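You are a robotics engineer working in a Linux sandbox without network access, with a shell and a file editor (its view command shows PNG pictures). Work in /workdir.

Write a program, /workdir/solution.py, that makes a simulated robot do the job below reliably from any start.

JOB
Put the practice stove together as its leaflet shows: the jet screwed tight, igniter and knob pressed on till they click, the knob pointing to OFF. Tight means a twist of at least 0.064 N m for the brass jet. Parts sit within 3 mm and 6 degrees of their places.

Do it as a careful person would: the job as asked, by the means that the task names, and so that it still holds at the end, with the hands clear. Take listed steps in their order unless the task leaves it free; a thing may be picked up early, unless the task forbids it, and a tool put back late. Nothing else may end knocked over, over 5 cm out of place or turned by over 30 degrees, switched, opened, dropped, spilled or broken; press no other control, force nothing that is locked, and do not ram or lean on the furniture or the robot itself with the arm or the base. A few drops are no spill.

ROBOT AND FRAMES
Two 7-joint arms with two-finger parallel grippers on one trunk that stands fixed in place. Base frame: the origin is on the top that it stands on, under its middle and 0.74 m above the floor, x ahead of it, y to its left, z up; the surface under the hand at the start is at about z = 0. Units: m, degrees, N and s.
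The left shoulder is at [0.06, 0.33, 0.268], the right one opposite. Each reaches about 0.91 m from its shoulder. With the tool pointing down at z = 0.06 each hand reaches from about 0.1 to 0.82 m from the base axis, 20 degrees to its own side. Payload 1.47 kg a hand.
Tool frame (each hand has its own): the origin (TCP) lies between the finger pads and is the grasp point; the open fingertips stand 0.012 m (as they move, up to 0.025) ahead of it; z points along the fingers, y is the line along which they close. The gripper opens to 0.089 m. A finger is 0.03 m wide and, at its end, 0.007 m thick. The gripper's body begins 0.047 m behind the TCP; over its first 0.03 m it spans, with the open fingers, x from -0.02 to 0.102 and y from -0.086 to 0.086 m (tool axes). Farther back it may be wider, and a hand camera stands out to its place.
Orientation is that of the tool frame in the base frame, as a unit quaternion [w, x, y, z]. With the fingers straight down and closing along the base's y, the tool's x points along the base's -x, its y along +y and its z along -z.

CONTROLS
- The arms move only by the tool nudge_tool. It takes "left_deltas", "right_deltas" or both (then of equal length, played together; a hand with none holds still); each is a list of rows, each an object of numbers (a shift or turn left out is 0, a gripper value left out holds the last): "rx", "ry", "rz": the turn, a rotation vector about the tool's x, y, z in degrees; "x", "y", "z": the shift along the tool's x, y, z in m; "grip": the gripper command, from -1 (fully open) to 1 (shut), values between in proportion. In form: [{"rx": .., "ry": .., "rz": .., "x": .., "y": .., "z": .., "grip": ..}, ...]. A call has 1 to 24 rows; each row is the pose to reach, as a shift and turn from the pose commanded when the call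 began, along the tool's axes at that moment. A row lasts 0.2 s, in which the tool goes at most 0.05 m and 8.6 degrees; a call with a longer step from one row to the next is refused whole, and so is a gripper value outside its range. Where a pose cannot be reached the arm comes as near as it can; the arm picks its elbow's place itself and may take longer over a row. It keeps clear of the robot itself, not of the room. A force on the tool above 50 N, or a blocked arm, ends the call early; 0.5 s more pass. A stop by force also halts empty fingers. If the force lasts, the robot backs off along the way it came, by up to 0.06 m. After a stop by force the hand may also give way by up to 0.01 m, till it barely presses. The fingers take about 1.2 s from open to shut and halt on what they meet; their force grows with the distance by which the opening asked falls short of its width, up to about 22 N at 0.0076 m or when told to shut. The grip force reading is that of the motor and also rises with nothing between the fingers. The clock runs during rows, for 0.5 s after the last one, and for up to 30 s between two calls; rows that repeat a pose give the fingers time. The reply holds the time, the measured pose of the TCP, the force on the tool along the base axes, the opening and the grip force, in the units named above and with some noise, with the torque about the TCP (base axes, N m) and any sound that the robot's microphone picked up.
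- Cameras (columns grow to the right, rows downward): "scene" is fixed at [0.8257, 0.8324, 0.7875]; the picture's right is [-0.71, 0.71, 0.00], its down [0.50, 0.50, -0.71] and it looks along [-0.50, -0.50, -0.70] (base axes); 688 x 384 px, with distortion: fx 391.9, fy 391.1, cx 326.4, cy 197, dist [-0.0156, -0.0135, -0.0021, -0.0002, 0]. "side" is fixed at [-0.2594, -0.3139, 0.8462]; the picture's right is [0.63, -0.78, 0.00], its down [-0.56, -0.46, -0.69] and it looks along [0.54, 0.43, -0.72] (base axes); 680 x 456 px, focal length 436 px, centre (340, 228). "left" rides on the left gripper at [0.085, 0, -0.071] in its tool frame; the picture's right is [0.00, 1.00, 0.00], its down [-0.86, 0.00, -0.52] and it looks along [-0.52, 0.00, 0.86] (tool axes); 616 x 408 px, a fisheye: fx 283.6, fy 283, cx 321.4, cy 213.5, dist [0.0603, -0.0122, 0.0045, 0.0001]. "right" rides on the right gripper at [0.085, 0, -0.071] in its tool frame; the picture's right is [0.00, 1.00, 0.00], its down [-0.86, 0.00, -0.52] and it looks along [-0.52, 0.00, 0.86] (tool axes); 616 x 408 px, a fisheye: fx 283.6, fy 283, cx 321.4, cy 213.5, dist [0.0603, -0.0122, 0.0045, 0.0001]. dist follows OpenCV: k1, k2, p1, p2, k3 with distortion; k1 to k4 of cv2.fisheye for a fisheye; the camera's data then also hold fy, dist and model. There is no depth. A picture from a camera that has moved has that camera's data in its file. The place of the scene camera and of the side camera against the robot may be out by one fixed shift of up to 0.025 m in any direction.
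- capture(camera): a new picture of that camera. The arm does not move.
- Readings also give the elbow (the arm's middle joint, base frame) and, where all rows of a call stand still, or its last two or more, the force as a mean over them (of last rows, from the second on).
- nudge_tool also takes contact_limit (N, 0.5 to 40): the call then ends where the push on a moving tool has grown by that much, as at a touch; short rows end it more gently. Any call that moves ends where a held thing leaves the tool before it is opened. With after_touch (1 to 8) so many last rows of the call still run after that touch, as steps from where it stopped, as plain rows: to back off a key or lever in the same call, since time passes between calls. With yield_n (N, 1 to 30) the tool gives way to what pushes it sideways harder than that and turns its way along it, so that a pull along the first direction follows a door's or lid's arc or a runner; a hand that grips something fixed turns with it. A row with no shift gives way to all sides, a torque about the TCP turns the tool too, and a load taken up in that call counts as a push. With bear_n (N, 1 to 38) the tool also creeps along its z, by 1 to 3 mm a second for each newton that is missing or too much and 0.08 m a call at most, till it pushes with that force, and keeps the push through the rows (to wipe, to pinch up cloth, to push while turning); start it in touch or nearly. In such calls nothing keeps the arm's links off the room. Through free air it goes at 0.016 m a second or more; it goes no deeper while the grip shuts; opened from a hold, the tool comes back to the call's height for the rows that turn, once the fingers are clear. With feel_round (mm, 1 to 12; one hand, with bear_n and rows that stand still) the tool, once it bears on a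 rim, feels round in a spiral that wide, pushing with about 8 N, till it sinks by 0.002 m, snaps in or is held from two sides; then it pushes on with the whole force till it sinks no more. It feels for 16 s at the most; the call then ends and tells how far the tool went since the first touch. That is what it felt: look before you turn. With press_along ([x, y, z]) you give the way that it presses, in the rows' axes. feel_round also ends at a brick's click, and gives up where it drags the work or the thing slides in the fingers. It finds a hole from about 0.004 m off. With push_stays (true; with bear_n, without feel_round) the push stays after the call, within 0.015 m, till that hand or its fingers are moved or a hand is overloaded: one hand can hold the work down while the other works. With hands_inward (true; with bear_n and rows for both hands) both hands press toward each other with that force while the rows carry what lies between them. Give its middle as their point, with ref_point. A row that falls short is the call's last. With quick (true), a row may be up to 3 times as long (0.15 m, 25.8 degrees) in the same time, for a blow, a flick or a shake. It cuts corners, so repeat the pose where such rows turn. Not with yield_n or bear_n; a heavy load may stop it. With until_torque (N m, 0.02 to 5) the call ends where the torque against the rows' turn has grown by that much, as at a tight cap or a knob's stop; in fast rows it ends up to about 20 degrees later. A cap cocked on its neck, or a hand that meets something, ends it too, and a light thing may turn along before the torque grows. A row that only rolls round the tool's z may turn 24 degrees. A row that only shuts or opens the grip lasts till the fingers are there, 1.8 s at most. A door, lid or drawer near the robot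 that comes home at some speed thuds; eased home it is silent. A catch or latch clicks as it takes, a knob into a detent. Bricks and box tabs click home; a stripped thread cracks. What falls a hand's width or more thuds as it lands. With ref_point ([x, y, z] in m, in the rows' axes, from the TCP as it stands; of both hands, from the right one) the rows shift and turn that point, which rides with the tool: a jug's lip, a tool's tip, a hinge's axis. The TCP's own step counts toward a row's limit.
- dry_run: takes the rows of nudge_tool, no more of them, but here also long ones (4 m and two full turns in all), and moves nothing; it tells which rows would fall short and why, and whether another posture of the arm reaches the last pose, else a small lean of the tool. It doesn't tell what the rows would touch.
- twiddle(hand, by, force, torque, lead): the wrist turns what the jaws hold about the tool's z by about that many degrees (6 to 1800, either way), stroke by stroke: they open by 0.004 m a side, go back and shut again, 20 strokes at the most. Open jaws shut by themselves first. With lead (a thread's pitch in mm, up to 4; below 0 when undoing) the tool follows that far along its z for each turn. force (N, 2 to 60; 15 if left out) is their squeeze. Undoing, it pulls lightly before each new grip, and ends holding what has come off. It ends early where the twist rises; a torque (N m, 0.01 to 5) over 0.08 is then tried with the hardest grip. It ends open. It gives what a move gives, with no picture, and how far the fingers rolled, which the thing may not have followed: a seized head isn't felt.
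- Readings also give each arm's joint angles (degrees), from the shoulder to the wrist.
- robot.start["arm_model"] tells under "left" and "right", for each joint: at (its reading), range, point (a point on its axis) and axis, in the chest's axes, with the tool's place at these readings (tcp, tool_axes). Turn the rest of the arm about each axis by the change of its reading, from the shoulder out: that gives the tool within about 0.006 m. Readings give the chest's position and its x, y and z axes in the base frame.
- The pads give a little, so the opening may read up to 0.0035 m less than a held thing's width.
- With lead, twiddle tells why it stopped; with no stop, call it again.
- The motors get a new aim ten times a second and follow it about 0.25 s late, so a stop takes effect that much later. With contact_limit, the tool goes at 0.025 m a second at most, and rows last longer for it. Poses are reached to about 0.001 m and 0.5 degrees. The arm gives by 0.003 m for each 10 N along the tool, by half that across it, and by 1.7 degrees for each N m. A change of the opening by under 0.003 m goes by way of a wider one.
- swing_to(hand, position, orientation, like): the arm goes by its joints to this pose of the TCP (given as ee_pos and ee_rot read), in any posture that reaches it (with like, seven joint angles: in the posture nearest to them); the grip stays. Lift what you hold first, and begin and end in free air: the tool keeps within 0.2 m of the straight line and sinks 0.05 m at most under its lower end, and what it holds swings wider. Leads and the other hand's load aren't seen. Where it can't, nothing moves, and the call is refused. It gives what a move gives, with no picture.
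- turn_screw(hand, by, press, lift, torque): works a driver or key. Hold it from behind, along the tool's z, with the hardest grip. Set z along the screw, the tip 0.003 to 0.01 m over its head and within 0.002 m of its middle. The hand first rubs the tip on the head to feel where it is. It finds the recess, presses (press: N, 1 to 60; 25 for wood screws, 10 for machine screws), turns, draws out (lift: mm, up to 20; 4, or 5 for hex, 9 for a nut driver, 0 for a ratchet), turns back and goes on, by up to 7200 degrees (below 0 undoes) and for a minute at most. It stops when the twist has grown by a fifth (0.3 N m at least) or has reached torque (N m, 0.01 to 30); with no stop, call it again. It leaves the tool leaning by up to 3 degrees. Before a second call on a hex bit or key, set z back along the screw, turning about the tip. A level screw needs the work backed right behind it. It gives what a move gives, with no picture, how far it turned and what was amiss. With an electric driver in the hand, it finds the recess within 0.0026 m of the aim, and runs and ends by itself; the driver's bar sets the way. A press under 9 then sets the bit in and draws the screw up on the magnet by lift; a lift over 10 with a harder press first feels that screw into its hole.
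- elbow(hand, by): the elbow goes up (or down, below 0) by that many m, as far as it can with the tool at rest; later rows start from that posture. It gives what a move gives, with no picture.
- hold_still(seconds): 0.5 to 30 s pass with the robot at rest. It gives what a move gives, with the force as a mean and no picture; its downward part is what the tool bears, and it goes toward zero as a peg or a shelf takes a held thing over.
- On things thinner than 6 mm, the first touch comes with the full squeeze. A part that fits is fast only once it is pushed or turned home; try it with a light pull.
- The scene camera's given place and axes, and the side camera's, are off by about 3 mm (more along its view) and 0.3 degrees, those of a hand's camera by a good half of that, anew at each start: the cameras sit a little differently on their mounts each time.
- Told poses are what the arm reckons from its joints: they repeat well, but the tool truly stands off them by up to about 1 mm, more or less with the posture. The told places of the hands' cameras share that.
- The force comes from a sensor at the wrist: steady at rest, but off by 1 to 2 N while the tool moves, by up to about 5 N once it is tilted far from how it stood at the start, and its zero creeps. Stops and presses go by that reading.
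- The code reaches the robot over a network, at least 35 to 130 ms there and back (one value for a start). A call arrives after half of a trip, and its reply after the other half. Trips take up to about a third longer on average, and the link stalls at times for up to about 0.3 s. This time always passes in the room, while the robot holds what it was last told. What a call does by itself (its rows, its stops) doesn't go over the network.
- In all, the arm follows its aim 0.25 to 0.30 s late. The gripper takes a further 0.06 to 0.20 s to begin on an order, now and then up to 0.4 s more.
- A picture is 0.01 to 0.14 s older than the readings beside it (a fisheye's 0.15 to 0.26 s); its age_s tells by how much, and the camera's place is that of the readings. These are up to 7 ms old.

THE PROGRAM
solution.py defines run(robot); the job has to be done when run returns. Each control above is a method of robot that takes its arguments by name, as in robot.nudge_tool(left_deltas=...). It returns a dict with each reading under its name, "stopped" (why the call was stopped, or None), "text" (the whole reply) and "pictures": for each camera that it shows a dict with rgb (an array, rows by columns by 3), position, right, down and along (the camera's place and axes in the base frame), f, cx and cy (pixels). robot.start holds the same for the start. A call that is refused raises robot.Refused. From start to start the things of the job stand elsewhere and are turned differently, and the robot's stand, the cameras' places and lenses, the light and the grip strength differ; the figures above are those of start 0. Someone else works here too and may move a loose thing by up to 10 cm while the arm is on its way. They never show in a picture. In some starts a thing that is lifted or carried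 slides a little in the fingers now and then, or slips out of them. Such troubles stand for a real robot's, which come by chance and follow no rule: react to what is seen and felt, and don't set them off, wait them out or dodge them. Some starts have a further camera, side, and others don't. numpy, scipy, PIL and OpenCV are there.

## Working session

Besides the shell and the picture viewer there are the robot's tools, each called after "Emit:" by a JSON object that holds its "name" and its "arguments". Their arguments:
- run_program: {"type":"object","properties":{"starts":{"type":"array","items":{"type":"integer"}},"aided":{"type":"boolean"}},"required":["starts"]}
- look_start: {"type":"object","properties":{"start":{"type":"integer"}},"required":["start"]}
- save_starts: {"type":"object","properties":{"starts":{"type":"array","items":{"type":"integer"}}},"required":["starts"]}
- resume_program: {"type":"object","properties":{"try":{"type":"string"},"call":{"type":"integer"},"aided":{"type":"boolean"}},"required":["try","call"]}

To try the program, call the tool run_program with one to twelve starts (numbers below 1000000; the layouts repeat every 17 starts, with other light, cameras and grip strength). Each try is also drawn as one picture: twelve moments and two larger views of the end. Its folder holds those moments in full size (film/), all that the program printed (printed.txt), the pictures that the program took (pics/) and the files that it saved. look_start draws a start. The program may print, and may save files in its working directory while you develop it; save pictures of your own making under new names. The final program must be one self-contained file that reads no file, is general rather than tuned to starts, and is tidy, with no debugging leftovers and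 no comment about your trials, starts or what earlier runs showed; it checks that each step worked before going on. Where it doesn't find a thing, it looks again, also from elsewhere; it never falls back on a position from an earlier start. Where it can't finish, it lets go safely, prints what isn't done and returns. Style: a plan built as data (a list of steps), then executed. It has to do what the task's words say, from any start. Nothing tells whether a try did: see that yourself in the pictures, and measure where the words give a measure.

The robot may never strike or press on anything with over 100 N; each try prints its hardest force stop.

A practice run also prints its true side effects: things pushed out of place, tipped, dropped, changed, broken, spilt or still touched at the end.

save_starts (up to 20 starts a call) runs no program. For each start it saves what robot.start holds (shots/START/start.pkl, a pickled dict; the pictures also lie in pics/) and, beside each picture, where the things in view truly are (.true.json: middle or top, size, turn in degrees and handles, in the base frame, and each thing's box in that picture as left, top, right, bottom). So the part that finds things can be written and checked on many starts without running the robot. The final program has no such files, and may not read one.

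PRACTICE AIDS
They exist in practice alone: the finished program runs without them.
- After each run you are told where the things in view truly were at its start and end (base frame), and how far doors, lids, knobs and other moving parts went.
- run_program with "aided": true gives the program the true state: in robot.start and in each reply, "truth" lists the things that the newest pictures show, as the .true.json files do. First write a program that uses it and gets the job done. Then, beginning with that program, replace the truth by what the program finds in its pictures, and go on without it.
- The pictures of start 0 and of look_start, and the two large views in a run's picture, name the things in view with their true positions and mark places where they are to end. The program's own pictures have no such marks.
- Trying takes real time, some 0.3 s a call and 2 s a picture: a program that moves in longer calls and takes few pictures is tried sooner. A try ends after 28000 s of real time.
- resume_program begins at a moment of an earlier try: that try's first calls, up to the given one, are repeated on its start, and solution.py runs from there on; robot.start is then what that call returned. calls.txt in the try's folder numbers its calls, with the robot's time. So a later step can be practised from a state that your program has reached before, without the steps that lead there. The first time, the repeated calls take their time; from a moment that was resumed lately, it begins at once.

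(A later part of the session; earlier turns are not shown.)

```bash
cd /workdir; cat src/30_camera.py src/35_search.py
```

```text
# ---------------------------------------------------------------- pictures

CAMERA_MOUNT = frame((0.085, 0, -0.071), np.array([[0, 1, 0], [-0.8555, 0, -0.5178], [-0.5178, 0, 0.8555]]).T)
TABLE_COLOUR = np.array([0.76, 1.0, 0.835])

# Which pixels may belong to a material, from their lightness and their shares of red and of blue against green.
COLOURS = {
    "table": lambda light, red, blue: (red < 0.88) & (blue > 0.66) & (blue < 0.97) & (light > 0.2),
    "brass": lambda light, red, blue: (blue < 0.62) & (red > 0.75) & (red < 1.7) & (light > 0.12),
    "wood": lambda light, red, blue: (red > 1.11) & (red < 1.7) & (blue > 0.5) & (blue < 0.85),
    "red": lambda light, red, blue: red > 1.5,
    "black": lambda light, red, blue: (red > 0.88) & (red < 1.2) & (blue > 0.8) & (light < 0.62) | (light < 0.2),
    "grey": lambda light, red, blue: (red > 0.88) & (red < 1.12) & (blue > 0.8) | (light < 0.2),
    "white": lambda light, red, blue: (red > 0.88) & (red < 1.12) & (blue > 0.8) & (light > 0.55),
    "pale": lambda light, red, blue: (red > 0.9) & (red < 1.15) & (blue > 0.72) & (light > 0.9),
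    "lightest": lambda light, red, blue: (red > 0.95) & (light > 0.6),
}
# Weights of red, green and blue that make a thing stand out against what lies round it.
TONES = {"dark": (-0.33, -0.34, -0.33), "light": (0.33, 0.34, 0.33), "brass": (1.0, 0.0, -1.0),
         "red": (1.0, -1.0, 0.0), "not green": (1.5, -2.5, 1.0)}


def camera_aimed(target, distance, yaw, pitch):
    """The tool pose whose camera looks at a point from this distance."""
    pose = tool_pose((0, 0, 0), yaw, pitch)
    return moved(pose, target - apply(pose @ CAMERA_MOUNT, (0, 0, distance)))


def finger_shape(opening):
    """Convex pieces that hold the two fingers, in the tool frame."""
    tip, side = fingertip(opening), opening / 2
    knuckle = np.interp(opening, (0, 0.045, 0.089), (0.044, 0.064, 0.078))
    pieces = [box((-0.015, 0.015), (side, side + 0.007), (tip - 0.05, tip)),
              box((-0.016, 0.016), (side + 0.002, side + 0.0135), (tip - 0.05, tip - 0.016)),
              np.vstack([box((-0.014, 0.014), (side + 0.003, side + 0.018), (tip - 0.06, tip - 0.04)),
                         box((-0.008, 0.012), (knuckle + 0.008,), (-0.075, -0.042))])]
    return pieces + [piece * (1, -1, 1) for piece in pieces]


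class View:
    """One picture of a hand's fisheye camera, with its colours set against the table's."""

    def __init__(self, picture, arm):
        self.arm = arm
        axes = np.array([picture["right"], picture["down"], picture["along"]]).T
        self.told = frame(picture["position"], Rotation.from_matrix(axes).as_matrix())
        self.tool, self.opening = arm.pose, arm.opening
        self.robot_balls = [each.chain.balls(each.posture[None], HAND_BALLS if each is not arm else NO_BALLS)
                            for each in arm.rig.arms]
        self.focal, self.centre = np.array([picture["f"], picture["fy"]]), np.array([picture["cx"], picture["cy"]])
        self.bend = np.array([picture["dist"][3], 0, picture["dist"][2], 0, picture["dist"][1], 0,
                              picture["dist"][0], 0, 1, 0])
        rgb = picture["rgb"].astype(np.float32)
        self.size = rgb.shape[:2]
        sample = rgb[::4, ::4].reshape(-1, 3)
        green = sample[(sample[:, 0] < 0.9 * sample[:, 1]) & (sample[:, 2] < 0.92 * sample[:, 1]) & (sample[:, 1] > 30)]
        if len(green) > 1500 or arm.balance is None:
            arm.balance = TABLE_COLOUR / np.median(green if len(green) else sample, axis=0)
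        self.rgb = rgb * arm.balance.astype(np.float32)
        self.masks = {}

    @property
    def pose(self):
        return self.told @ self.arm.mount_error

    def pixels(self, points):
        """Where points of the camera's frame appear."""
        across = norm(points[..., :2], axis=-1, keepdims=True) + 1e-12
        angle = np.minimum(np.arctan2(across, points[..., 2:]), 1.7)
        return self.centre + self.focal * points[..., :2] / across * np.polyval(self.bend, angle)

    def rays(self, pixels):
        """Directions in the base frame."""
        flat = (pixels - self.centre) / self.focal
        radius = norm(flat, axis=-1, keepdims=True) + 1e-12
        angles = np.linspace(0, 1.7, 300)
        angle = np.interp(radius, np.polyval(self.bend, angles), angles)
        return np.concatenate([flat / radius * np.sin(angle), np.cos(angle)], -1) @ self.pose[:3, :3].T

    def read(self, mask, pixels, outside=False):
        """The mask's values at these pixels."""
        column, row = np.rint(pixels[..., 0]).astype(int), np.rint(pixels[..., 1]).astype(int)
        inside = (column >= 0) & (row >= 0) & (column < self.size[1]) & (row < self.size[0])
        return np.where(inside, mask[row * inside, column * inside], outside)

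    def colour(self, name):
        if name.startswith("not "):
            return ~self.colour(name[4:])
        if name not in self.masks:
            red, green, blue = cv2.split(cv2.GaussianBlur(self.rgb, (0, 0), 0.8) + 0.01)
            self.masks[name] = COLOURS[name](green, red / green, blue / green)
        return self.masks[name]

    def shows(self, depth, points, pixels):
        """Which of the points (in the camera's frame) nothing hides at these pixels."""
        return self.read(depth, pixels, 0) > norm(points, axis=-1) - 0.005

    def tints(self, colour, points, depth):
        """For those of the points that are in view, whether they show this colour."""
        points = apply(inv(self.pose), points)
        pixels = self.pixels(points)
        return self.read(self.colour(colour), pixels[self.shows(depth, points, pixels)])

    def outline(self, points, spacing):
        """Even samples round a convex body given in the camera's frame, as weights of its corners."""
        ahead = (points / norm(points, axis=1, keepdims=True)).mean(0)
        across = np.cross(ahead, (0, 1, 0.01))
        flat = points @ np.c_[across, np.cross(ahead, across)] / np.maximum(points @ ahead, 1e-4)[:, None]
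        first = cv2.convexHull(flat.astype(np.float32), returnPoints=False)[:, 0]
        second = np.roll(first, -1)
        lengths = norm(self.pixels(points[second]) - self.pixels(points[first]), axis=1) + 1e-9
        ends = np.cumsum(lengths)
        along = np.linspace(0, ends[-1], max(24, int(ends[-1] / spacing)), endpoint=False)
        side = np.searchsorted(ends, along, side="right")
        return first[side], second[side], 1 - (ends[side] - along)[:, None] / lengths[side, None]

    def polygon(self, points, pose):
        points = apply(inv(self.pose) @ pose, points)
        first, second, share = self.outline(points, 2)
        return self.pixels(points[first] * (1 - share) + points[second] * share)

    def fill(self, bodies, pose, grow=0):
        """The pixels that convex bodies cover."""
        mask = np.zeros(self.size, np.uint8)
        for body in bodies:
            cv2.fillPoly(mask, [np.rint(self.polygon(body, pose) * 8).astype(np.int32)], 1, shift=3)
        if grow:
            mask = cv2.dilate(mask, cv2.getStructuringElement(cv2.MORPH_ELLIPSE, (2 * grow + 1, 2 * grow + 1)))
        return mask.astype(bool)

    def blind(self):
        """The pixels that show the gripper or the lens's dark border."""
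        row, column = np.indices(self.size)
        border = (np.hypot(column - self.centre[0], row - self.centre[1]) > 318) | (row > 378)
        return border | self.fill(finger_shape(self.opening), self.tool, 2 if self.arm.calibrated else 8)

    def depth(self, solids=(), masked=False):
        """How far each pixel sees before it meets the robot or one of the solids; 0 where it is blind or masked."""
        row, column = np.indices(self.size)[:, 1::3, 1::3]
        rays, eye = self.rays(np.stack([column, row], -1)).astype(np.float32), self.pose[:3, 3]
        depth = np.full(row.shape, 9.0)
        for solid in [*TRUNK, *solids]:
            start, way = apply(inv(solid.pose), eye), rays @ solid.pose[:3, :3] + 1e-12
            half = np.add(solid.half, (0.003, 0.003, 0))
            near, far = np.sort([(-half - start) / way, (half - start) / way], axis=0)
            near = np.maximum(near.max(-1), 0)
            depth = np.minimum(depth, np.where(near < far.min(-1), near, 9))
        for (centres,), radii in self.robot_balls:
            for centre, radius in zip(centres - eye, radii):
                along = rays @ centre
                hit = along > np.sqrt(max(centre @ centre - radius ** 2, 0))
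                depth[hit] = np.minimum(depth[hit], along[hit] - radius)
        depth = cv2.resize(depth.astype(np.float32), self.size[::-1], interpolation=cv2.INTER_NEAREST)
        return depth * ~(self.blind() | masked)

    def edges(self, pixels, normals, tone, reach):
        """How far out along each normal the strongest edge lies, and its strength."""
        steps = np.arange(-reach - 1, reach + 1.01, 0.25)
        profile = 0
        for aside in (-0.7, 0, 0.7):
            spots = ((pixels + aside * normals[:, ::-1] * (1, -1))[:, None]
                     + steps[:, None] * normals[:, None]).astype(np.float32)
            profile = profile + cv2.remap(self.rgb, spots[..., 0], spots[..., 1], cv2.INTER_CUBIC) / 3
        slope = 4 * ndimage.gaussian_filter1d(profile, 2.5, axis=1, order=1, mode="nearest")[:, 3:-3]
        slope = norm(slope, axis=2) / 1.7 if tone == "any" else -slope @ TONES[tone]
        before, peak, after = slope[:, :-2], slope[:, 1:-1], slope[:, 2:]
        best = (np.arange(len(slope)), np.where((peak >= before) & (peak >= after), peak, 0).argmax(1))
        before, peak, after = before[best], peak[best], after[best]
        offset = 0.125 * np.clip((before - after) / np.minimum(before - 2 * peak + after, -1e-9), -2, 2)
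        return steps[4:-4][best[1]] + offset, peak * (peak >= before) * (peak >= after)


# ---------------------------------------------------------------- fitting shapes to pictures

@dataclass
class Piece:
    """A convex piece of a thing; its outline is an edge in the picture where no solid piece covers it.

    One that is not solid is a line on the thing's top, or under it. A key piece tells how the thing is turned."""
    points: np.ndarray
    tone: str = None
    solid: bool = True
    lowest: float = -1.0
    key: bool = False
    under: bool = False

    def faces(self, eye):
        return self.solid or (eye[2] < self.points[0, 2]) == self.under


@dataclass
class Fit:
    """A pose, the share of the outline that the pictures support, the samples in view, and the key pieces' share.

    With no key piece in view, that share counts as 0.4."""
    pose: np.ndarray
    support: float
    count: int
    key_support: float


def nudged(change):
    return frame(change[:3], spin(change[3:6]))


def edge_samples(view, pieces, seen_as, depth, reach):
    """Points on the pieces' outlines (in their own frame), with their normals and their edges in the picture."""
    pose = view.pose @ seen_as
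    covers = [cv2.erode(view.fill([piece.points], pose).astype(np.uint8), None).astype(bool)
              if piece.solid and len(pieces) > 1 else None for piece in pieces]
    found = [(np.zeros((0, 3)), np.zeros((0, 2)), np.zeros((0, 2)), np.zeros(0), np.zeros(0, bool))]
    for piece in pieces:
        corners = apply(seen_as, piece.points)
        if piece.tone is None or corners[:, 2].min() < 0.01 or not piece.faces(inv(seen_as)[:3, 3]):
            continue
        first, second, share = view.outline(corners, 2.5)
        points = piece.points[first] * (1 - share) + piece.points[second] * share
        pixels = view.pixels(apply(seen_as, points))
        normals = view.pixels(apply(seen_as, points + 0.01 * (piece.points[second] - piece.points[first]))) - pixels
        normals = normals[:, ::-1] * (1, -1) / (norm(normals, axis=1, keepdims=True) + 1e-12)
        normals *= np.sign(((pixels - pixels.mean(0)) * normals).sum())
        keep = points[:, 2] > piece.lowest
        for beside in (pixels + 2 * normals, pixels - normals):
            keep &= view.shows(depth, apply(seen_as, points), beside)
        for other, cover in zip(pieces, covers):
            if piece.solid and cover is not None and other is not piece:
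                keep &= ~view.read(cover, pixels + 2 * normals)
        if keep.any():
            offset, strength = view.edges(pixels[keep], normals[keep], piece.tone, reach)
            found.append((points[keep], normals[keep], pixels[keep] + offset[:, None] * normals[keep], strength,
                          np.full(len(offset), piece.key)))
    return [np.concatenate(column) for column in zip(*found)]


def solve_outlines(views, depths, pieces, seen_as, spread, reach):
    """The changes that lay the pieces' outlines on the pictures' edges, and how well they then fit.

    seen_as(changes) gives the thing's pose in each camera's frame; spread is how large each change is likely to be."""
    spread, scaled = np.r_[spread, 0.3], np.zeros(len(spread) + 1)
    for reach in (*np.geomspace(reach, 2, 4), 2):
        samples = [edge_samples(view, pieces, pose, depth, reach)
                   for view, pose, depth in zip(views, seen_as(scaled * spread), depths)]
        trust = np.clip(np.concatenate([sample[3] for sample in samples]) / 0.03 - 0.5, 0, 1)

        def misses(guess):
            return np.concatenate([((view.pixels(apply(pose, points)) - edge) * normals).sum(1) + guess[-1] * spread[-1]
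                                   for view, pose, (points, normals, edge, *_)
                                   in zip(views, seen_as(guess * spread), samples)])

        miss = misses(scaled)
        slope = np.array([misses(scaled + 0.01 * unit) - miss for unit in np.eye(len(scaled))]).T / 0.01
        step = np.zeros(len(scaled))
        for width in np.geomspace(reach, 0.2 * reach, 10):
            weight = trust / (1 + ((miss + slope @ step) / width) ** 2)
            step = -np.linalg.solve(slope.T @ (slope * weight[:, None]) + np.eye(len(scaled)),
                                    slope.T @ (weight * miss) + scaled)
        scaled += step
    fitting = (np.abs(misses(scaled)) < 0.8) & (trust > 0.3)
    keys = fitting[np.concatenate([sample[4] for sample in samples])]
    support, key_support = fitting.sum() / max(len(fitting), 1), (keys.sum() + 0.8) / (len(keys) + 2)
    return (scaled * spread)[:-1], support, len(fitting), key_support


def fit(views, depths, pieces, pose, spread, reach=6, about=None):
    """Refines a thing's pose. spread holds the likely shifts (m) and turns (degrees) in the frame about, or its own."""
    about = pose if about is None else about

    def changed(change):
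        return about @ nudged(change) @ inv(about) @ pose

    change, *quality = solve_outlines(
        views, depths, pieces, lambda change: [inv(view.pose) @ changed(change) for view in views], spread, reach)
    return Fit(changed(change), *quality)


# ---------------------------------------------------------------- searching pictures

class Overhead:
    """Pictures laid together as maps of a stretch of the table, at any height."""

    def __init__(self, views, depths, middle, half, cell):
        self.views, self.depths, self.cell = views, depths, cell
        xs, ys = (centre + np.arange(-size, size, cell) for centre, size in zip(middle, half))
        self.grid = np.stack(np.meshgrid(xs, ys, 0, indexing="ij"), -1)[:, :, 0].astype(np.float32)
        self.levels = {}

    def tally(self, level):
        """How well the views show each cell at this level, and their votes for each colour."""
        seen, votes = 0, dict.fromkeys(COLOURS, 0)
        for view, depth in zip(self.views, self.depths):
            points = apply(inv(view.pose), self.grid + level * self.cell * UP).astype(np.float32)
            pixels = view.pixels(points).astype(np.float32)
            weight = (0.5 / norm(points, axis=-1)) ** 4 * view.shows(depth, points, pixels)
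            seen = seen + weight
            for colour in votes:
                mask = view.colour(colour).astype(np.float32)
                votes[colour] += weight * cv2.remap(mask, pixels, None, cv2.INTER_LINEAR)
        return seen, votes

    def layer(self, colour, level):
        """How surely each cell has this colour; a cell that no view shows gets a low guess."""
        if level not in self.levels:
            self.levels[level] = self.tally(level)
        seen, votes = self.levels[level]
        return ((seen - votes[colour[4:]] if colour.startswith("not ") else votes[colour]) + 0.003) / (seen + 0.01)

    def best(self, spots, yaws, allowed=True, height=0.0):
        """The likeliest place of a thing whose spots show these colours, as (score, pose)."""
        (rows, columns), layers, found = self.grid.shape[:2], {}, []
        for yaw in yaws:
            score = 1
            for colour, points in spots:
                total = np.zeros((rows, columns), np.float32)
                for row, column, level in np.rint(apply(upright(z=height, yaw=yaw), points) / self.cell).astype(int):
                    if (colour, level) not in layers:
                        layers[colour, level] = self.layer(colour, level)
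                    layer = layers[colour, level]
                    part = layer[max(row, 0):max(rows + row, 0), max(column, 0):max(columns + column, 0)]
                    total[max(-row, 0):, max(-column, 0):][:part.shape[0], :part.shape[1]] += part[:rows, :columns]
                score = score * total / len(points)
            score = cv2.GaussianBlur(score, (0, 0), 1) * allowed
            cell = np.unravel_index(score.argmax(), score.shape)
            found.append((score[cell], upright(*self.grid[cell][:2], height, yaw)))
        return max(found, key=lambda each: each[0])

    def tumble(self, colour, inside, outside, allowed, relief):
        """The likeliest poses of a thing that rests any way up on the relief, as (score, pose).

        A swarm of guesses climbs to them."""
        middle, chance = inside.mean(0), np.random.default_rng(0)
        points = (np.r_[inside, outside] - middle).astype(np.float32)
        size = norm(np.ptp(inside, axis=0)) + 0.015
        levels = np.arange((relief.max() + size) // self.cell + 1)
        votes = np.pad(np.stack([self.layer(colour, level) * allowed for level in levels], -1), 1)
        aloft = np.pad(self.cell * levels - relief[..., None], 1, mode="edge").astype(np.float32)
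        corner = self.grid[0, 0] - self.cell

        def score(turns, places):
            cells = (points @ turns.as_matrix().transpose(0, 2, 1) + (places - corner)[:, None]) / self.cell
            cells = tuple(np.clip(np.rint(cells).astype(int), 0, np.array(votes.shape) - 1).T)
            found, resting = votes[cells], np.clip(2 - aloft[cells][:len(inside)].min(0) / 0.015, 0, 1)
            return (found[:len(inside)] ** 2).mean(0) * (1 - found[len(inside):] ** 4).mean(0) * resting

        odds = (votes * (aloft < size)).ravel().astype(float) ** 8 + 1e-30
        anchors = np.c_[np.unravel_index(chance.choice(odds.size, 12000, p=odds / odds.sum()), votes.shape)]
        turns = Rotation.from_quat(chance.normal(size=(len(anchors), 4)))
        places = corner + anchors * self.cell - turns.apply(points[chance.integers(len(inside), size=len(anchors))])
        keep = np.argsort(-score(turns, places))[:150]
        for stride in np.geomspace(1, 0.08, 24):
            parents = np.repeat(keep, 30)
            noise = stride * chance.normal(size=(len(parents), 6)) * (np.arange(len(parents)) % 30 > 0)[:, None]
            turns = Rotation.from_rotvec(25 * noise[:, 3:], degrees=True) * turns[parents]
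            places = places[parents] + 0.15 * np.ptp(inside, axis=0).max() * noise[:, :3]
            scores = score(turns, places)
            keep = scores.reshape(-1, 30).argmax(1) + np.arange(0, len(scores), 30)
        return [(scores[each], frame(places[each], turns[each].as_matrix()) @ frame(-middle))
                for each in keep[np.argsort(-scores[keep])]]
```

```bash
cd /workdir; cat src/40_motion.py
```

```text
# ---------------------------------------------------------------- moving the arms

ARM_MARGIN, TRUNK_MARGIN = 0.024, 0.018
JOINT_WEIGHTS = np.array([1, 1.5, 1, 1, 0.7, 0.7, 0.2])
NO_BALLS = np.zeros((0, 4))
LOWER_ARM = np.flatnonzero(ARM_BALLS[:, 0] <= 2)
FIRST_MOVING = np.flatnonzero(ARM_BALLS[:, 0] >= 2)[0]
FIRST_OUTER = np.flatnonzero(ARM_BALLS[:, 0] >= 5)[0]


class Trouble(Exception):
    """Something went wrong that another attempt may mend."""


class Refusal(Trouble):
    """The robot does not take a call."""


class Dropped(Trouble):
    """The held part has left the fingers, with the tool at about this pose."""

    def __init__(self, tool):
        super().__init__("it slipped out of the fingers")
        self.tool = tool


class Missing(Trouble):
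    """The part does not lie as it was thought to."""


class OutOfReach(Missing):
    """No hand can get at the part."""


class Hopeless(Exception):
    """The job cannot be finished."""


# Besides the troubles, what a poor picture can make the geometry raise.
MISHAPS = (Trouble, ValueError, IndexError, cv2.error)


def shortest_way(nodes, tolls, passable):
    """The cheapest chain of passable steps from the first posture to the second."""
    lengths = (norm((nodes[:, None] - nodes) * JOINT_WEIGHTS, axis=2) + 4) * (tolls[:, None] + tolls)
    checked = set()
    while True:
        distance, before = dijkstra(lengths, indices=0, return_predecessors=True)
        if not np.isfinite(distance[1]):
            return None
        path = [1]
        while path[0] != 0:
            path.insert(0, before[path[0]])
        for a, b in set(zip(path, path[1:])) - checked:
            checked.add((a, b))
            if not passable(nodes[a], nodes[b]):
                lengths[a, b] = lengths[b, a] = np.inf
        if np.isfinite(lengths[path[:-1], path[1:]]).all():
            return list(nodes[path[1:]])


def grow_together(ends, limits, passable):
    """Grows random trees of postures from both ends; returns the branches on which they meet."""
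    chance, trees = np.random.default_rng(0), [[[end]] for end in ends]

    def extend(tree, aim, strides):
        branch = tree[np.argmin(norm((np.array([each[-1] for each in tree]) - aim) * JOINT_WEIGHTS, axis=1))]
        for _ in range(strides):
            node = branch[-1] + (aim - branch[-1]) * min(1, 15 / (norm((aim - branch[-1]) * JOINT_WEIGHTS) + 1e-9))
            if np.allclose(branch[-1], aim) or not passable(branch[-1], node):
                break
            branch = branch + [node]
            tree.append(branch)
        return branch

    for _ in range(500):
        trees.sort(key=len)
        middle = ends[0] + chance.uniform() * (ends[1] - ends[0])
        first = extend(trees[0], np.clip(middle + chance.normal(0, 45, 7), *limits.T), 3)
        second = extend(trees[1], first[-1], 40)
        if np.allclose(first[-1], second[-1]):
            return np.array(first + second[:-1])
    return np.zeros((0, 7))


class Rig:
    """The robot, its newest readings and the things that its arms must keep clear of."""

    def __init__(self, robot):
        self.robot = robot
        self.now = dict(robot.start)
        self.solids, self.heard = {}, ""
        self.arms = [Arm(self, "left"), Arm(self, "right")]

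    def call(self, control, **arguments):
        try:
            reply = getattr(self.robot, control)(**arguments)
        except self.robot.Refused as refusal:
            raise Refusal(f"{control} was refused: {refusal}") from refusal
        self.now.update(reply)
        self.heard += "".join(line for line in reply["text"].splitlines() if line.startswith("heard"))
        return reply

    def obstacles(self, without=()):
        return [solid for name, group in self.solids.items() if name not in without for solid in group]


class Arm:
    def __init__(self, rig, name):
        self.rig, self.name = rig, name
        self.chain = Chain(rig.robot.start, name)
        self.mount_error, self.calibrated, self.balance = np.eye(4), False, None
        self.load, self.held_width, self.checked_at = NO_BALLS, None, self.pose
        self.side = np.sign(self.chain.shoulder[1])
        self.rest = np.array([-35.0, -35, 0, 135, 0, 80, -90])

    def reading(self, name):
        return np.array(self.rig.now[f"{self.name}_{name}"], float)

    @property
    def other(self):
        return next(arm for arm in self.rig.arms if arm is not self)

    @property
    def posture(self):
        return self.reading("joint angles")

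    @property
    def opening(self):
        return float(np.clip(self.reading("opening"), 0, FULL_OPENING))

    @property
    def pose(self):
        return frame(self.reading("ee_pos"), Rotation.from_quat(np.roll(self.reading("ee_rot"), -1)).as_matrix())

    def tool_balls(self):
        return np.vstack([hand_balls(self.opening), self.load])

    def take(self, load):
        """Notes that the fingers now hold a load, given as balls in the tool frame, or nothing."""
        self.load, self.held_width = (NO_BALLS, None) if load is None else (load, self.opening)

    def clearance(self, postures, tool_balls, obstacles, other_posture=None):
        """For each posture, the least gap to the obstacles and, beyond the margin it keeps, to the robot itself."""
        centres, radii = self.chain.balls(postures, tool_balls)
        others, other_radii = self.other.chain.balls(
            np.array([self.other.posture if other_posture is None else other_posture]), self.other.tool_balls())

        def between(first, first_radii, second, second_radii):
            squares = ((first ** 2).sum(-1)[:, :, None] + (second ** 2).sum(-1)[:, None]
                       - 2 * first @ second.transpose(0, 2, 1))
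            return (np.sqrt(np.maximum(squares, 0)) - first_radii[:, None] - second_radii).min((1, 2))

        moving, moving_radii = centres[:, FIRST_MOVING:], radii[FIRST_MOVING:]
        outer, outer_radii = centres[:, FIRST_OUTER:], radii[FIRST_OUTER:]
        own = [between(moving, moving_radii, others, other_radii) - ARM_MARGIN,
               between(outer, outer_radii, centres[:, LOWER_ARM], radii[LOWER_ARM]) - ARM_MARGIN,
               *((solid.distance(moving) - moving_radii).min(1) - TRUNK_MARGIN for solid in TRUNK)]
        fingers = 0.03 * (moving_radii < 0.009)
        return np.min([2 * np.min(own, axis=0), (moving[..., 2] - moving_radii + fingers).min(1),
                       *((solid.distance(moving) - moving_radii).min(1) for solid in obstacles)], axis=0)

    def awkwardness(self, postures):
        """Plain postures, with the elbow up and no joint near its limit, cost least."""
        near_limit = np.maximum(0, 1 - self.chain.play(postures) / 8) + np.maximum(0, np.abs(postures[:, 6]) - 135) / 25
        return (np.abs(postures[:, 2]) / 80 + np.abs(postures[:, 4]) / 120 + near_limit
                + np.maximum(0, 55 - postures[:, 3]) / 30 + np.maximum(0, postures[:, 3] - 166) / 6)

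    def options(self, poses, tool_balls, obstacles, back_off=0.0, wrist=None):
        """Clear postures for the poses, best first, as (cost, index of the pose, posture).

        With back_off, the way up from the pose must be clear as well; the posture is that of its upper end.
        With wrist, the sixth joint has to bend to that side."""
        centres = np.array([apply(pose, tool_balls[:, :3]) for pose in poses])
        gaps = np.array([centres[..., 2], *(solid.distance(centres) for solid in TRUNK + obstacles)])
        gaps = (gaps - tool_balls[:, 3]).min((0, 2))
        if gaps.max() < 0.002:
            return []
        postures, index = self.chain.postures_for(np.array(poses)[gaps >= 0.002])
        index = np.flatnonzero(gaps >= 0.002)[index]
        if wrist is not None:
            keep = postures[:, 5] * wrist > 0
            postures, index = postures[keep], index[keep]
        gap, cost = np.full(len(index), np.inf), np.zeros(len(index))
        for rise in np.linspace(0, back_off, 1 + int(np.ceil(back_off / 0.04))):
            if not len(index):
                return []
            raised = np.array([moved(poses[number], rise * UP) for number in index])
            postures, good = self.chain.solve(raised, postures, rounds=6)
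            gap = np.minimum(gap, self.clearance(postures, tool_balls, obstacles, self.other.rest))
            cost = np.maximum(cost, self.awkwardness(postures))
            good &= gap > 0.002
            postures, index, gap, cost = postures[good], index[good], gap[good], cost[good]
        cost += 3 * np.maximum(0, 1 - gap / 0.025) ** 2
        return [(cost[number], index[number], postures[number]) for number in np.argsort(cost)]

    def detours(self, start, goal):
        """Postures worth passing through: along the way at several heights, and round the shoulder higher up."""
        low, high = sorted(self.chain.pose(end)[2, 3] for end in (start, goal))
        poses, seeds = [], []
        for share, pull in [*itertools.product((0, 1), (0, -0.4)), *itertools.product((0.25, 0.5, 0.75), (0, 0.3))]:
            seed = start + share * (goal - start)
            pose = self.chain.pose(seed)
            pose[:2, 3] += pull * (self.chain.shoulder[:2] - pose[:2, 3])
            for height in (low, high, high + 0.05, high + 0.12, high + 0.22):
                poses.append(frame((*pose[:2, 3], height), pose[:3, :3]))
                seeds.append(seed)
        raised, good = self.chain.solve(np.array(poses), seeds, rounds=12)
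        ring = [(bearing, lean, 0, bend, 0, 180 - lean - bend, end[6]) if end[5] > 0 else
                (bearing, lean, 0, bend, 165 * np.sign(end[4]), lean + bend - 180, end[6])
                for bearing in np.linspace(start[0], goal[0], 3) for lean, bend in ((-45, 140), (-15, 110))
                for end in (start, goal)]
        return np.vstack([raised[good], ring])

    def route(self, start, goal, balls, obstacles, other_posture=None, low=False):
        """A short clear way by the joints to a posture, as a list of postures; None if none is found."""
        ends = np.array([start, goal])
        room = self.clearance(ends, balls, obstacles, other_posture) - 0.002

        def clear(postures):
            """Close to its ends the way may be as tight as these are."""
            away = norm(self.chain.points_at(postures)[:, None] - self.chain.points_at(ends), axis=2)
            needed = np.minimum(margin, (room + slope * away).min(1))
            return self.clearance(postures, balls, obstacles, other_posture) >= needed

        def passable(first, second):
            return clear(np.linspace(first, second, 3 + int(np.abs(first - second).max() / 2.5))).all()

        nodes = self.detours(*ends)
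        for margin, slope, sought in ((0.025, 0.15, False), (0.014, 0.08, False), (0.012, 0.05, True)):
            if sought:
                nodes = grow_together(ends, self.chain.limits + (6, -6), passable)
            between = np.vstack([ends, nodes[clear(nodes)]]) if len(nodes) else ends
            heights = self.chain.points_at(between)[:, 2] if low else np.ones(len(between))
            way = shortest_way(between, 0.05 + heights, passable)
            if way:
                return way
        return None

    def check(self, reply):
        way, self.checked_at = (self.pose - self.checked_at)[:3, 3], self.pose
        if self.held_width is not None and ("left the tool" in (reply["stopped"] or "")
                                            or self.opening < min(0.5 * self.held_width, self.held_width - 0.001)):
            raise Dropped(moved(self.pose, -way / 2))
        return reply

    def travel(self, goal):
        """Goes to a posture through free air; False if no way is found."""
        if np.abs(self.posture - goal).max() < 6 and norm((self.pose - self.chain.pose(goal))[:3, 3]) < 0.008:
            return True
        way = self.route(self.posture, goal, self.tool_balls(), self.rig.obstacles(), low=len(self.load))
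        if way is None:
            return False
        for node in way:
            start = self.posture
            stride = (15, 15, 15, 15, 30, 30, 60) if len(self.load) else (45, 45, 45, 45, 45, 45, 360)
            shares = list(np.linspace(0, 1, 2 + int((np.abs(node - start) / stride).max()))[1:])
            if start[5] * node[5] < 0:
                shares.append(start[5] / (start[5] - node[5]))
            for share in sorted(shares):
                posture = start + share * (node - start)
                pose = self.chain.pose(posture)
                try:
                    reply = self.rig.call("swing_to", hand=self.name, position=pose[:3, 3].tolist(),
                                          orientation=np.roll(Rotation.from_matrix(pose[:3, :3]).as_quat(), 1).tolist(),
                                          like=posture.tolist())
                except Refusal:
                    return False
                if self.check(reply)["stopped"]:
                    raise Trouble(f"the {self.name} arm was stopped on its way: {reply['stopped']}")
        return True

    def park(self):
        if np.abs(self.posture - self.rest).max() > 5 and not self.travel(self.rest):
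            raise Trouble(f"the {self.name} arm finds no way to its rest")

    def go_to_any(self, poses):
        """Goes to the handiest of the poses; returns it, or None."""
        self.other.park()
        wrist = None if self.held_width is None else self.posture[5]
        options = self.options(poses, self.tool_balls(), self.rig.obstacles(), wrist=wrist)
        options.sort(key=lambda option: option[0] + np.abs(option[2] - self.posture).max() / 150)
        for _, number, posture in options[:8]:
            if self.travel(posture):
                return poses[number]
        return None

    def rows_to(self, pose, step):
        change = inv(self.pose) @ pose
        change = np.r_[change[:3, 3], unspin(change[:3, :3])]
        count = min(int(np.ceil(max(norm(change[:3]) / step, norm(change[3:]) / 8, 0.01))), 24)
        return [dict(zip(("x", "y", "z", "rx", "ry", "rz"), (change * row / count).tolist()))
                for row in range(1, count + 1)]

    def nudge(self, rows, **how):
        return self.check(self.rig.call("nudge_tool", **{f"{self.name}_deltas": rows}, **how))

    def move(self, pose, step=0.02, **how):
        """Moves the tool in a straight line; True if it met something."""
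        return bool(self.nudge(self.rows_to(pose, step), **how)["stopped"])

    def approach(self, pose):
        """Comes down to a grip, at the last along the fingers, and stops at a touch."""
        if norm(pose[:2, 2]) < 0.1 or not self.move(drawn_back(pose), 0.005, contact_limit=4):
            self.move(pose, 0.005, contact_limit=4)

    def withdraw(self, rise):
        if norm(self.pose[:2, 2]) > 0.1:
            self.move(drawn_back(self.pose), 0.01)
        self.move(moved(self.pose, rise * UP), 0.01)

    def settle(self, pose):
        """Moves to a pose nearby as exactly as the arm can."""
        for _ in range(3):
            if self.move(pose, contact_limit=10):
                raise Trouble(f"the {self.name} hand met something")
            miss = inv(self.pose) @ pose
            if norm(miss[:3, 3]) < 0.00025 and norm(unspin(miss[:3, :3])) < 0.3:
                return
        if norm(miss[:3, 3]) > 0.002:
            raise Trouble(f"the {self.name} arm does not reach its aim")

    def set_opening(self, opening):
        if abs(self.opening - opening) > 0.001:
            self.nudge([{"grip": float(np.clip(1 - 2 * opening / FULL_OPENING, -1, 1))}])

    def look(self):
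        self.check(self.rig.call("hold_still", seconds=0.5))
        return View(self.rig.call("capture", camera=self.name)["pictures"][self.name], self)
```

```bash
cd /workdir; cat src/50_things.py
```

```text
# ---------------------------------------------------------------- the things (shapes in mm)

MM = 0.001


def turned(*profile, tone=None, **how):
    return Piece(MM * lathe(*profile, count=48), tone, **how)


def rim(radius, height, tone):
    return turned((radius, height), tone=tone, solid=False)


def under_rim(radius, height, key=False):
    return turned((radius, height), tone="any", solid=False, key=key, under=True)


def slab(xs, ys, zs, tone=None, **how):
    return Piece(MM * box(xs, ys, zs), tone, **how)


def prism(corners, ys, tone=None, **how):
    """A flat piece with these (x, z) corners."""
    return Piece(MM * np.array([(x, y, z) for x, z in corners for y in ys], float), tone, **how)


def placed(pose, piece):
    return replace(piece, points=apply(pose, piece.points))


def border(points, margin, height, count=20):
    """Even spots round the outline that the points have from above."""
    grown = (points[:, None, :2] + circle(margin, 0, count=16)[:, :2]).reshape(-1, 2)
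    hull = cv2.convexHull(grown.astype(np.float32))[:, 0]
    hull = np.vstack([hull, hull[:1]])
    ends = np.r_[0, np.cumsum(norm(np.diff(hull, axis=0), axis=1))]
    along = np.linspace(0, ends[-1], count, endpoint=False)
    return np.c_[np.interp(along, ends, hull[:, 0]), np.interp(along, ends, hull[:, 1]), np.full(count, height)]


@dataclass
class Fixture:
    """A thing that stays where it is: the colours that spots on it show, its outlines, and the room it takes."""
    name: str
    spots: list
    pieces: list
    blocks: list

    def solids(self, pose):
        return [Solid.block(pose @ place, *(MM * np.array(extent))) for place, extent in self.blocks]


# The stove's frame lies under the burner's middle; x runs from the spindle toward the OFF mark.
STOVE_HEIGHT = 0.07
STOVE_TOP = ((-112, 112), (-196, 112))
SOCKETS = [upright(yaw=45 + 90 * number) @ upright(0.112, z=STOVE_HEIGHT, yaw=180) for number in range(4)]
STOVE = Fixture(
    "stove",
    [("pale", MM * box((-100, -35, 35, 100), (-185, -120, -30, 30, 102), (70,))),
     ("black", np.array([apply(socket, (0, 0, 0.016)) for socket in SOCKETS])),
     ("not pale", border(MM * box(*STOVE_TOP, (0,)), 0.02, 0.05, 30))],
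    [*(placed(socket, slab((-14.35, 14.35), (-8.35, 8.35), (0, 23.4), "dark", lowest=0.074)) for socket in SOCKETS),
     Piece(MM * np.array([(21.5, -150, 70), (29, -146, 70), (29, -154, 70)]), "red")],
    [(upright(), (*STOVE_TOP, (0, 70))), (upright(), ((-9, 9), (-224, -196), (20, 50))),
     *((socket, ((-14.4, 14.4), (-8.4, 8.4), (0, 23.4))) for socket in SOCKETS)])

# The leaflet's frame lies under the middle of its lower edge; it leans back along x.
LEAFLET_LEAN = frame(rotation=spin((0, 27, 0)))
LEAFLET = Fixture(
    "leaflet",
    [("pale", apply(LEAFLET_LEAN, MM * box((0,), np.linspace(-200, 200, 6), (10, 100, 200, 288)))),
     ("not table", MM * np.r_[box((8,), np.linspace(-202, 202, 8), (0,)), box((70, 130, 185), (-202, 202), (0,))]),
     ("table", MM * box((-8,), np.linspace(-200, 200, 8), (0,))),
     ("table", MM * box((0, 30, 60), (-220, 220), (0,)))],
    [placed(LEAFLET_LEAN, slab((0,), (-210, 210), (0, 297), "light"))],
    [(LEAFLET_LEAN, ((0, 6), (-210, 210), (0, 297))), (upright(), ((0, 193), (-210, 210), (0, 4))),
     (upright(), ((100, 193), (-210, 210), (0, 200)))])

# Spots near the edge of the stove's top, where a level hand can stand a part up.
LEDGES = MM * np.r_[box((-88, 88), (-172, -125, 0), (70,)), box((-45, 45), (-172,), (70,)), [(0, 88, 70)]]

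# The holder's x runs along the prongs' arms.
SLOTS = [frame((-0.026, y, 0.0085), spin((0, 1.5, 0))) for y in (-0.075, -0.025, 0.025, 0.075)]
HOLDER_BLOCKS = [((-45, 45), (-100, 100), (0, 8)), ((-45, -5), (-100, 100), (0, 36))]
HOLDER = Fixture(
    "prong holder",
    [("wood", MM * np.r_[box((0, 35), (-93, -50, 0, 50, 93), (8,)), box((-24,), (-93, -50, 0, 50, 93), (32,))]),
     ("not wood", border(MM * box((-45, 45), (-100, 100), (0,)), 0.012, 0.012))],
    [slab(*block, "red") for block in HOLDER_BLOCKS], [(upright(), block) for block in HOLDER_BLOCKS])


@dataclass
class Hold:
    """The pads hold a part where it has this width: out from its axis by reach, with the fingertips at the
    height tips and the tool turned by one of the turns.

    A hold from the side has a pitch, goes deeper by depth, may stop the part short of its seat, and may be rolled.
    A leaning tool holds the part by aside nearer to the pads' lower corner."""
    width: float
    tips: float
    reach: float = 0.0
    turns: tuple = (0,)
    pitch: float = 0.0
    depth: float = 0.0
    short: float = 0.0
    roll: float = 0.0
    aside: float = 0.008


@dataclass(eq=False)
class Part:
    """A loose part, in a frame at the middle of its foot.

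    core holds points inside its material, bulk the drums (radius, height) and blocks that it fills, and bore the
    radius of its hole. It looks the same after a turn by symmetry degrees (0 if it is round); marks show its turn.
    The first of its holds serves to mount it, the others to fetch it out of a tight place, its side_holds to take
    it where it has fallen over, and its under_holds where it lies upside down. Turned over about the height waist,
    it has much the same outline. rests are the ways it lies on a level top."""
    colour: str
    pieces: list
    core: np.ndarray
    bulk: list
    holds: list
    side_holds: list = field(default_factory=list)
    under_holds: list = field(default_factory=list)
    waist: float = 0.0
    rests: list = field(default_factory=lambda: [upright()])
    bore: float = 0.0
    symmetry: int = 0
    marks: list = field(default_factory=list)

    @property
    def corners(self):
        return np.vstack([piece.points for piece in self.pieces])

    @property
    def middle(self):
        return (self.corners.min(0) + self.corners.max(0)) / 2

    @property
    def radius(self):
        return norm(self.corners - self.middle, axis=1).max()

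    @property
    def alike(self):
        return [upright(yaw=yaw) for yaw in range(0, 360, self.symmetry or 30)]

    def settled(self, pose):
        """Of the poses that look like this one, the one whose x points down the most."""
        yaw = np.degrees(np.arctan2(-pose[2, 1], -pose[2, 0])) if tilt_of(pose) > 10 else 0
        return pose @ upright(yaw=self.symmetry * round(yaw / self.symmetry) if self.symmetry else yaw)

    def yaws(self, rest, step):
        """The turns about the upright in which the resting part looks different."""
        return np.arange(0, 360 if 10 < tilt_of(rest) < 170 else self.symmetry or 1, step)

    def spots(self, rest, ground):
        """The colours that show on and round the part as it rests."""
        corners = apply(rest, self.corners)
        height = np.ptp(corners[:, 2])
        margin = min(0.004 + 0.25 * height, 0.013)
        around = border(corners, margin, apply(rest, self.core)[:, 2].mean())
        if self.bore:
            around = np.r_[around, apply(rest, circle(self.bore - margin, height / 2, count=8))]
        return [(self.colour, apply(rest, self.core)), (ground, around),
                *((colour or ground, apply(rest, points)) for colour, points in self.marks)]

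    def shell(self):
        """Points a little outside the part."""
        points = self.middle + (self.radius + 0.008) * np.random.default_rng(0).uniform(-1, 1, (6000, 3))
        gap = np.min([solid.distance(points) for solid in self.solids(upright())], axis=0)
        hole = circle(self.bore - 0.008, self.middle[2], count=8 if self.bore else 0)
        return np.r_[points[(gap > 0.004) & (gap < 0.008)][:36], hole]

    def solids(self, pose):
        return [(Solid.drum if len(each) == 2 else Solid.block)(pose, *(MM * np.array(each))) for each in self.bulk]

    def balls(self, tool):
        """Balls round the part in the frame of the tool that holds it."""
        points = np.unique(np.round(np.r_[self.corners, self.core] / 0.012) * 0.012, axis=0)
        return np.c_[apply(inv(tool), points), np.full(len(points), 0.009)]

    def grips(self, holds, leans=(0,), skews=(0,)):
        """Each hold with the tool's pose in the part's frame.

        The tool leans about the line of the fingers' closing; skewed, it also tips toward one finger."""
        grips = []
        for hold, lean, skew in itertools.product(holds, leans, skews):
            aside, skew = np.clip(lean / 15, -1, 1) * hold.aside, skew * min(np.degrees(0.0035 / hold.width), 15)
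            lift = np.abs(np.sin(np.radians((lean, skew)))) @ (FINGER_HALF_WIDTH - abs(aside), hold.width / 2 + 0.0025)
            leaning = (upright(z=hold.depth - lift, yaw=hold.roll)
                       @ frame(rotation=spin((0, lean, 0)) @ spin((skew, 0, 0)))
                       @ frame((aside, 0, -fingertip(hold.width))))
            grips += [(hold, alike @ tool_pose((hold.reach, 0, hold.tips), turn, hold.pitch) @ leaning)
                      for alike in self.alike for turn in hold.turns]
        centres, radii = HAND_BALLS[:, :3], HAND_BALLS[:, 3]
        return [(hold, grip) for hold, grip in grips
                if all((solid.distance(centres) > radii).all() for solid in self.solids(inv(grip)))]


def on_its_side(radius, middle):
    return frame((-middle, 0, radius), spin((0, 90, 0)))


def upside_down(height):
    return frame(height * UP, spin((180, 0, 0)))


ANY_TURN = tuple(range(0, 360, 15))
ACROSS = (90, -90)
IGNITER = Part(
    colour="white",
    pieces=[turned((6.5, 0), (6.5, 11.4), (3.3, 27.9), tone="any"), turned((1, 27), (1, 34))],
    core=MM * lathe((3, 3), (3, 9), (2, 15), (0, 23), count=4),
    bulk=[(6.5, 34)],
    holds=[Hold(0.013, 0.007), Hold(0.013, 0.005, turns=(0, 15))],
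    side_holds=[Hold(0.013, 0.0185, pitch=90, depth=0.0045)],
    rests=[upright(), on_its_side(0.0065, 0.012)])
JET = Part(
    colour="brass",
    pieces=[Piece(MM * np.r_[apply(upright(yaw=30), lathe((8, 0), (8, 10.6), count=6)), lathe((3.1, 16))], "any"),
            rim(3.1, 16, "light")],
    core=MM * lathe((4, 4), (3, 10), count=6),
    bulk=[(8, 16)],
    holds=[Hold(0.014, 0.003, turns=(90,)), Hold(0.015, 0.003, turns=(0, 15, 30, 45))],
    side_holds=[Hold(0.015, 0.0185, pitch=90, depth=0.005)],
    rests=[upright(), on_its_side(0.007, 0.007)],
    symmetry=60)
DRIP_RING = Part(
    colour="not table",
    pieces=[rim(88.5, 13.2, "any"), rim(86.3, 13.2, "dark"), rim(65.8, 3.1, "dark"), turned((86, 0), solid=False)],
    core=MM * lathe((72, 5), (83, 10), count=16),
    bulk=[(88.5, 13.2)],
    holds=[Hold(0.003, 0.006, 0.087, ACROSS, aside=0)],
    bore=0.066)
CUP = Part(
    colour="grey",
    pieces=[turned((43.7, 0), (43.7, 23.6)), rim(43.7, 23.6, "any"), rim(36.3, 23.6, "any"), rim(13.9, 35.5, "any"),
            rim(9.5, 35.5, "dark"), slab((40, 57.6), (8.3, 11.7), (0, 11.8), "any", key=True),
            slab((40, 57.6), (-11.7, -8.3), (0, 11.8), "any", key=True)],
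    core=MM * lathe((40, 21), (25, 12), count=12),
    bulk=[(43.7, 23.6), (14, 35.5), ((40, 57.6), (-12, 12), (0, 12))],
    holds=[Hold(0.0275, 0.018, turns=range(90, 271, 30)), Hold(0.0275, 0.018, turns=ANY_TURN)],
    symmetry=360,
    marks=[("grey", MM * box((50, 53, 56), (-10, 10), (10,))), (None, MM * box((53, 57), (-19, 0, 19), (10,)))])
FLAME_RING = Part(
    colour="brass",
    pieces=[rim(45.8, 17.2, "any"), rim(30.2, 17.2, "any"), under_rim(45.8, 6.3), under_rim(30.2, 0),
            under_rim(33.8, 0, key=True)],
    core=MM * lathe((34, 13), (42, 13), count=12),
    bulk=[(45.8, 17.2)],
    holds=[Hold(0.019, 0.009, 0.0365, ACROSS, aside=0)],
    under_holds=[Hold(0.069, 0.0055, pitch=180, aside=0.014)],
    waist=0.0116,
    rests=[upright(), upside_down(0.0172)],
    bore=0.03)
COVER = Part(
    colour="black",
    pieces=[turned((48.2, 5.8), (48.2, 9.5), tone="any"), rim(25.2, 9.7, "any"), under_rim(25.2, 0),
            under_rim(29, 0, key=True)],
    core=MM * lathe((30, 8), (44, 8), count=12),
    bulk=[(48.2, 9.7)],
    holds=[Hold(0.028, 0.005, 0.034, ACROSS, aside=0)],
    under_holds=[Hold(0.058, 0.005, pitch=180, aside=0.014)],
    waist=0.0077,
    rests=[upright(), upside_down(0.0097)],
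    bore=0.025)
CROWN = Part(
    colour="brass",
    pieces=[turned((19.8, 0), (19.8, 22), tone="any"), rim(19.8, 22, "any"), rim(12.2, 22, "any"), under_rim(19.8, 0),
            under_rim(16.4, 0, key=True)],
    core=MM * lathe((16, 12), (16, 19), count=10),
    bulk=[(19.8, 22)],
    holds=[Hold(0.04, 0.014), Hold(0.04, 0.012, turns=(0, 15))],
    side_holds=[Hold(0.04, 0.021, pitch=90, depth=0.01)],
    under_holds=[Hold(0.04, 0.018, pitch=180)],
    waist=0.011,
    rests=[upright(), on_its_side(0.0198, 0.011), upside_down(0.022)])
CAP = Part(
    colour="black",
    pieces=[turned((21.5, 5.7), (21.5, 10.5), (10, 13), tone="dark"), under_rim(10, 0, key=True)],
    core=MM * lathe((8, 8), (17, 8), count=10),
    bulk=[(21.5, 13)],
    holds=[Hold(0.043, 0.004), Hold(0.043, 0.004, turns=(0, 15))],
    under_holds=[Hold(0.043, 0.012, pitch=180, aside=0.012)],
    waist=0.0081,
    rests=[upright(), upside_down(0.013)])
PRONG = Part(
    colour="black",
    pieces=[prism([(-10, 0), (10, 0), (10, 73.3), (-4, 73.3), (-10, 66.6)], (-5, 5), "dark"),
            prism([(0, 50.8), (72.4, 66.9), (72.4, 73.3), (0, 73.3)], (-5, 5), "dark")],
    core=MM * np.r_[box((-5, 5), (0,), (5, 39, 52, 65)), box(np.linspace(16, 70, 6), (0,), (69.5,))],
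    bulk=[((-10, 10), (-5, 5), (0, 73.3)), ((0, 72.4), (-5, 5), (51, 73.3))],
    holds=[Hold(0.01, 0.045, 0.008, (0, 180)),
           *(Hold(0.01, 0.066, 0.045, (0, 180), pitch, 0.013) for pitch in range(-90, 91, 30)),
           *(Hold(width, z, x, ACROSS, pitch, 0.004, roll=roll) for pitch in (90, -90) for width, z, x, roll
             in ((0.02, 0.005, 0, 0), (0.02, 0.02, 0, 0), (0.02, 0.035, 0, 0), (0.017, 0.065, 0.038, 90),
                 (0.012, 0.067, 0.062, 90)))],
    side_holds=[*(Hold(0.01, 0.059, 0.012, (0, 180), pitch, 0.013) for pitch in range(-90, 91, 15)),
                Hold(0.02, 0.0228, 0, ACROSS, -45, -0.0086), Hold(0.02, 0.0288, 0, ACROSS, -60, -0.0035, 0.004),
                Hold(0.02, 0.0288, 0, ACROSS, 60, -0.0035, 0.004), Hold(0.02, 0.033, 0, ACROSS, 90, 0.0045, 0.008)],
    rests=[frame((-0.045, 0, 0.0073), spin((0, 47, 0))), frame((0.037, 0, 0.01), spin((0, -90, 0))),
           *(frame((-0.02, side * 0.05, 0.005), spin((side * 90, 0, 0))) for side in (1, -1))],
    symmetry=360)
KNOB = Part(
    colour="red",
    pieces=[turned((18.9, 0), (18.9, 7.9), tone="red"),
            prism([(-17.7, 6), (17.7, 6), (17.7, 24.4), (15.5, 26.9), (-15.5, 26.9), (-17.7, 24.4)],
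                  (-5.9, 5.9), "red"),
            slab((2.7, 15.9), (-1.7, 1.7), (26.9,), "light", solid=False, key=True)],
    core=MM * np.r_[circle(14, 5, count=10), box((-14, -7), (-3, 3), (24,))],
    bulk=[(18.9, 26.9)],
    holds=[Hold(0.013, 0.013, turns=(0, 180)), Hold(0.0378, 0.002, turns=ANY_TURN)],
    side_holds=[Hold(0.0378, 0.0185, 0, ANY_TURN, 90, 0.008)],
    symmetry=360,
    marks=[("lightest", MM * box((6, 10, 14), (0,), (27,)))])
```

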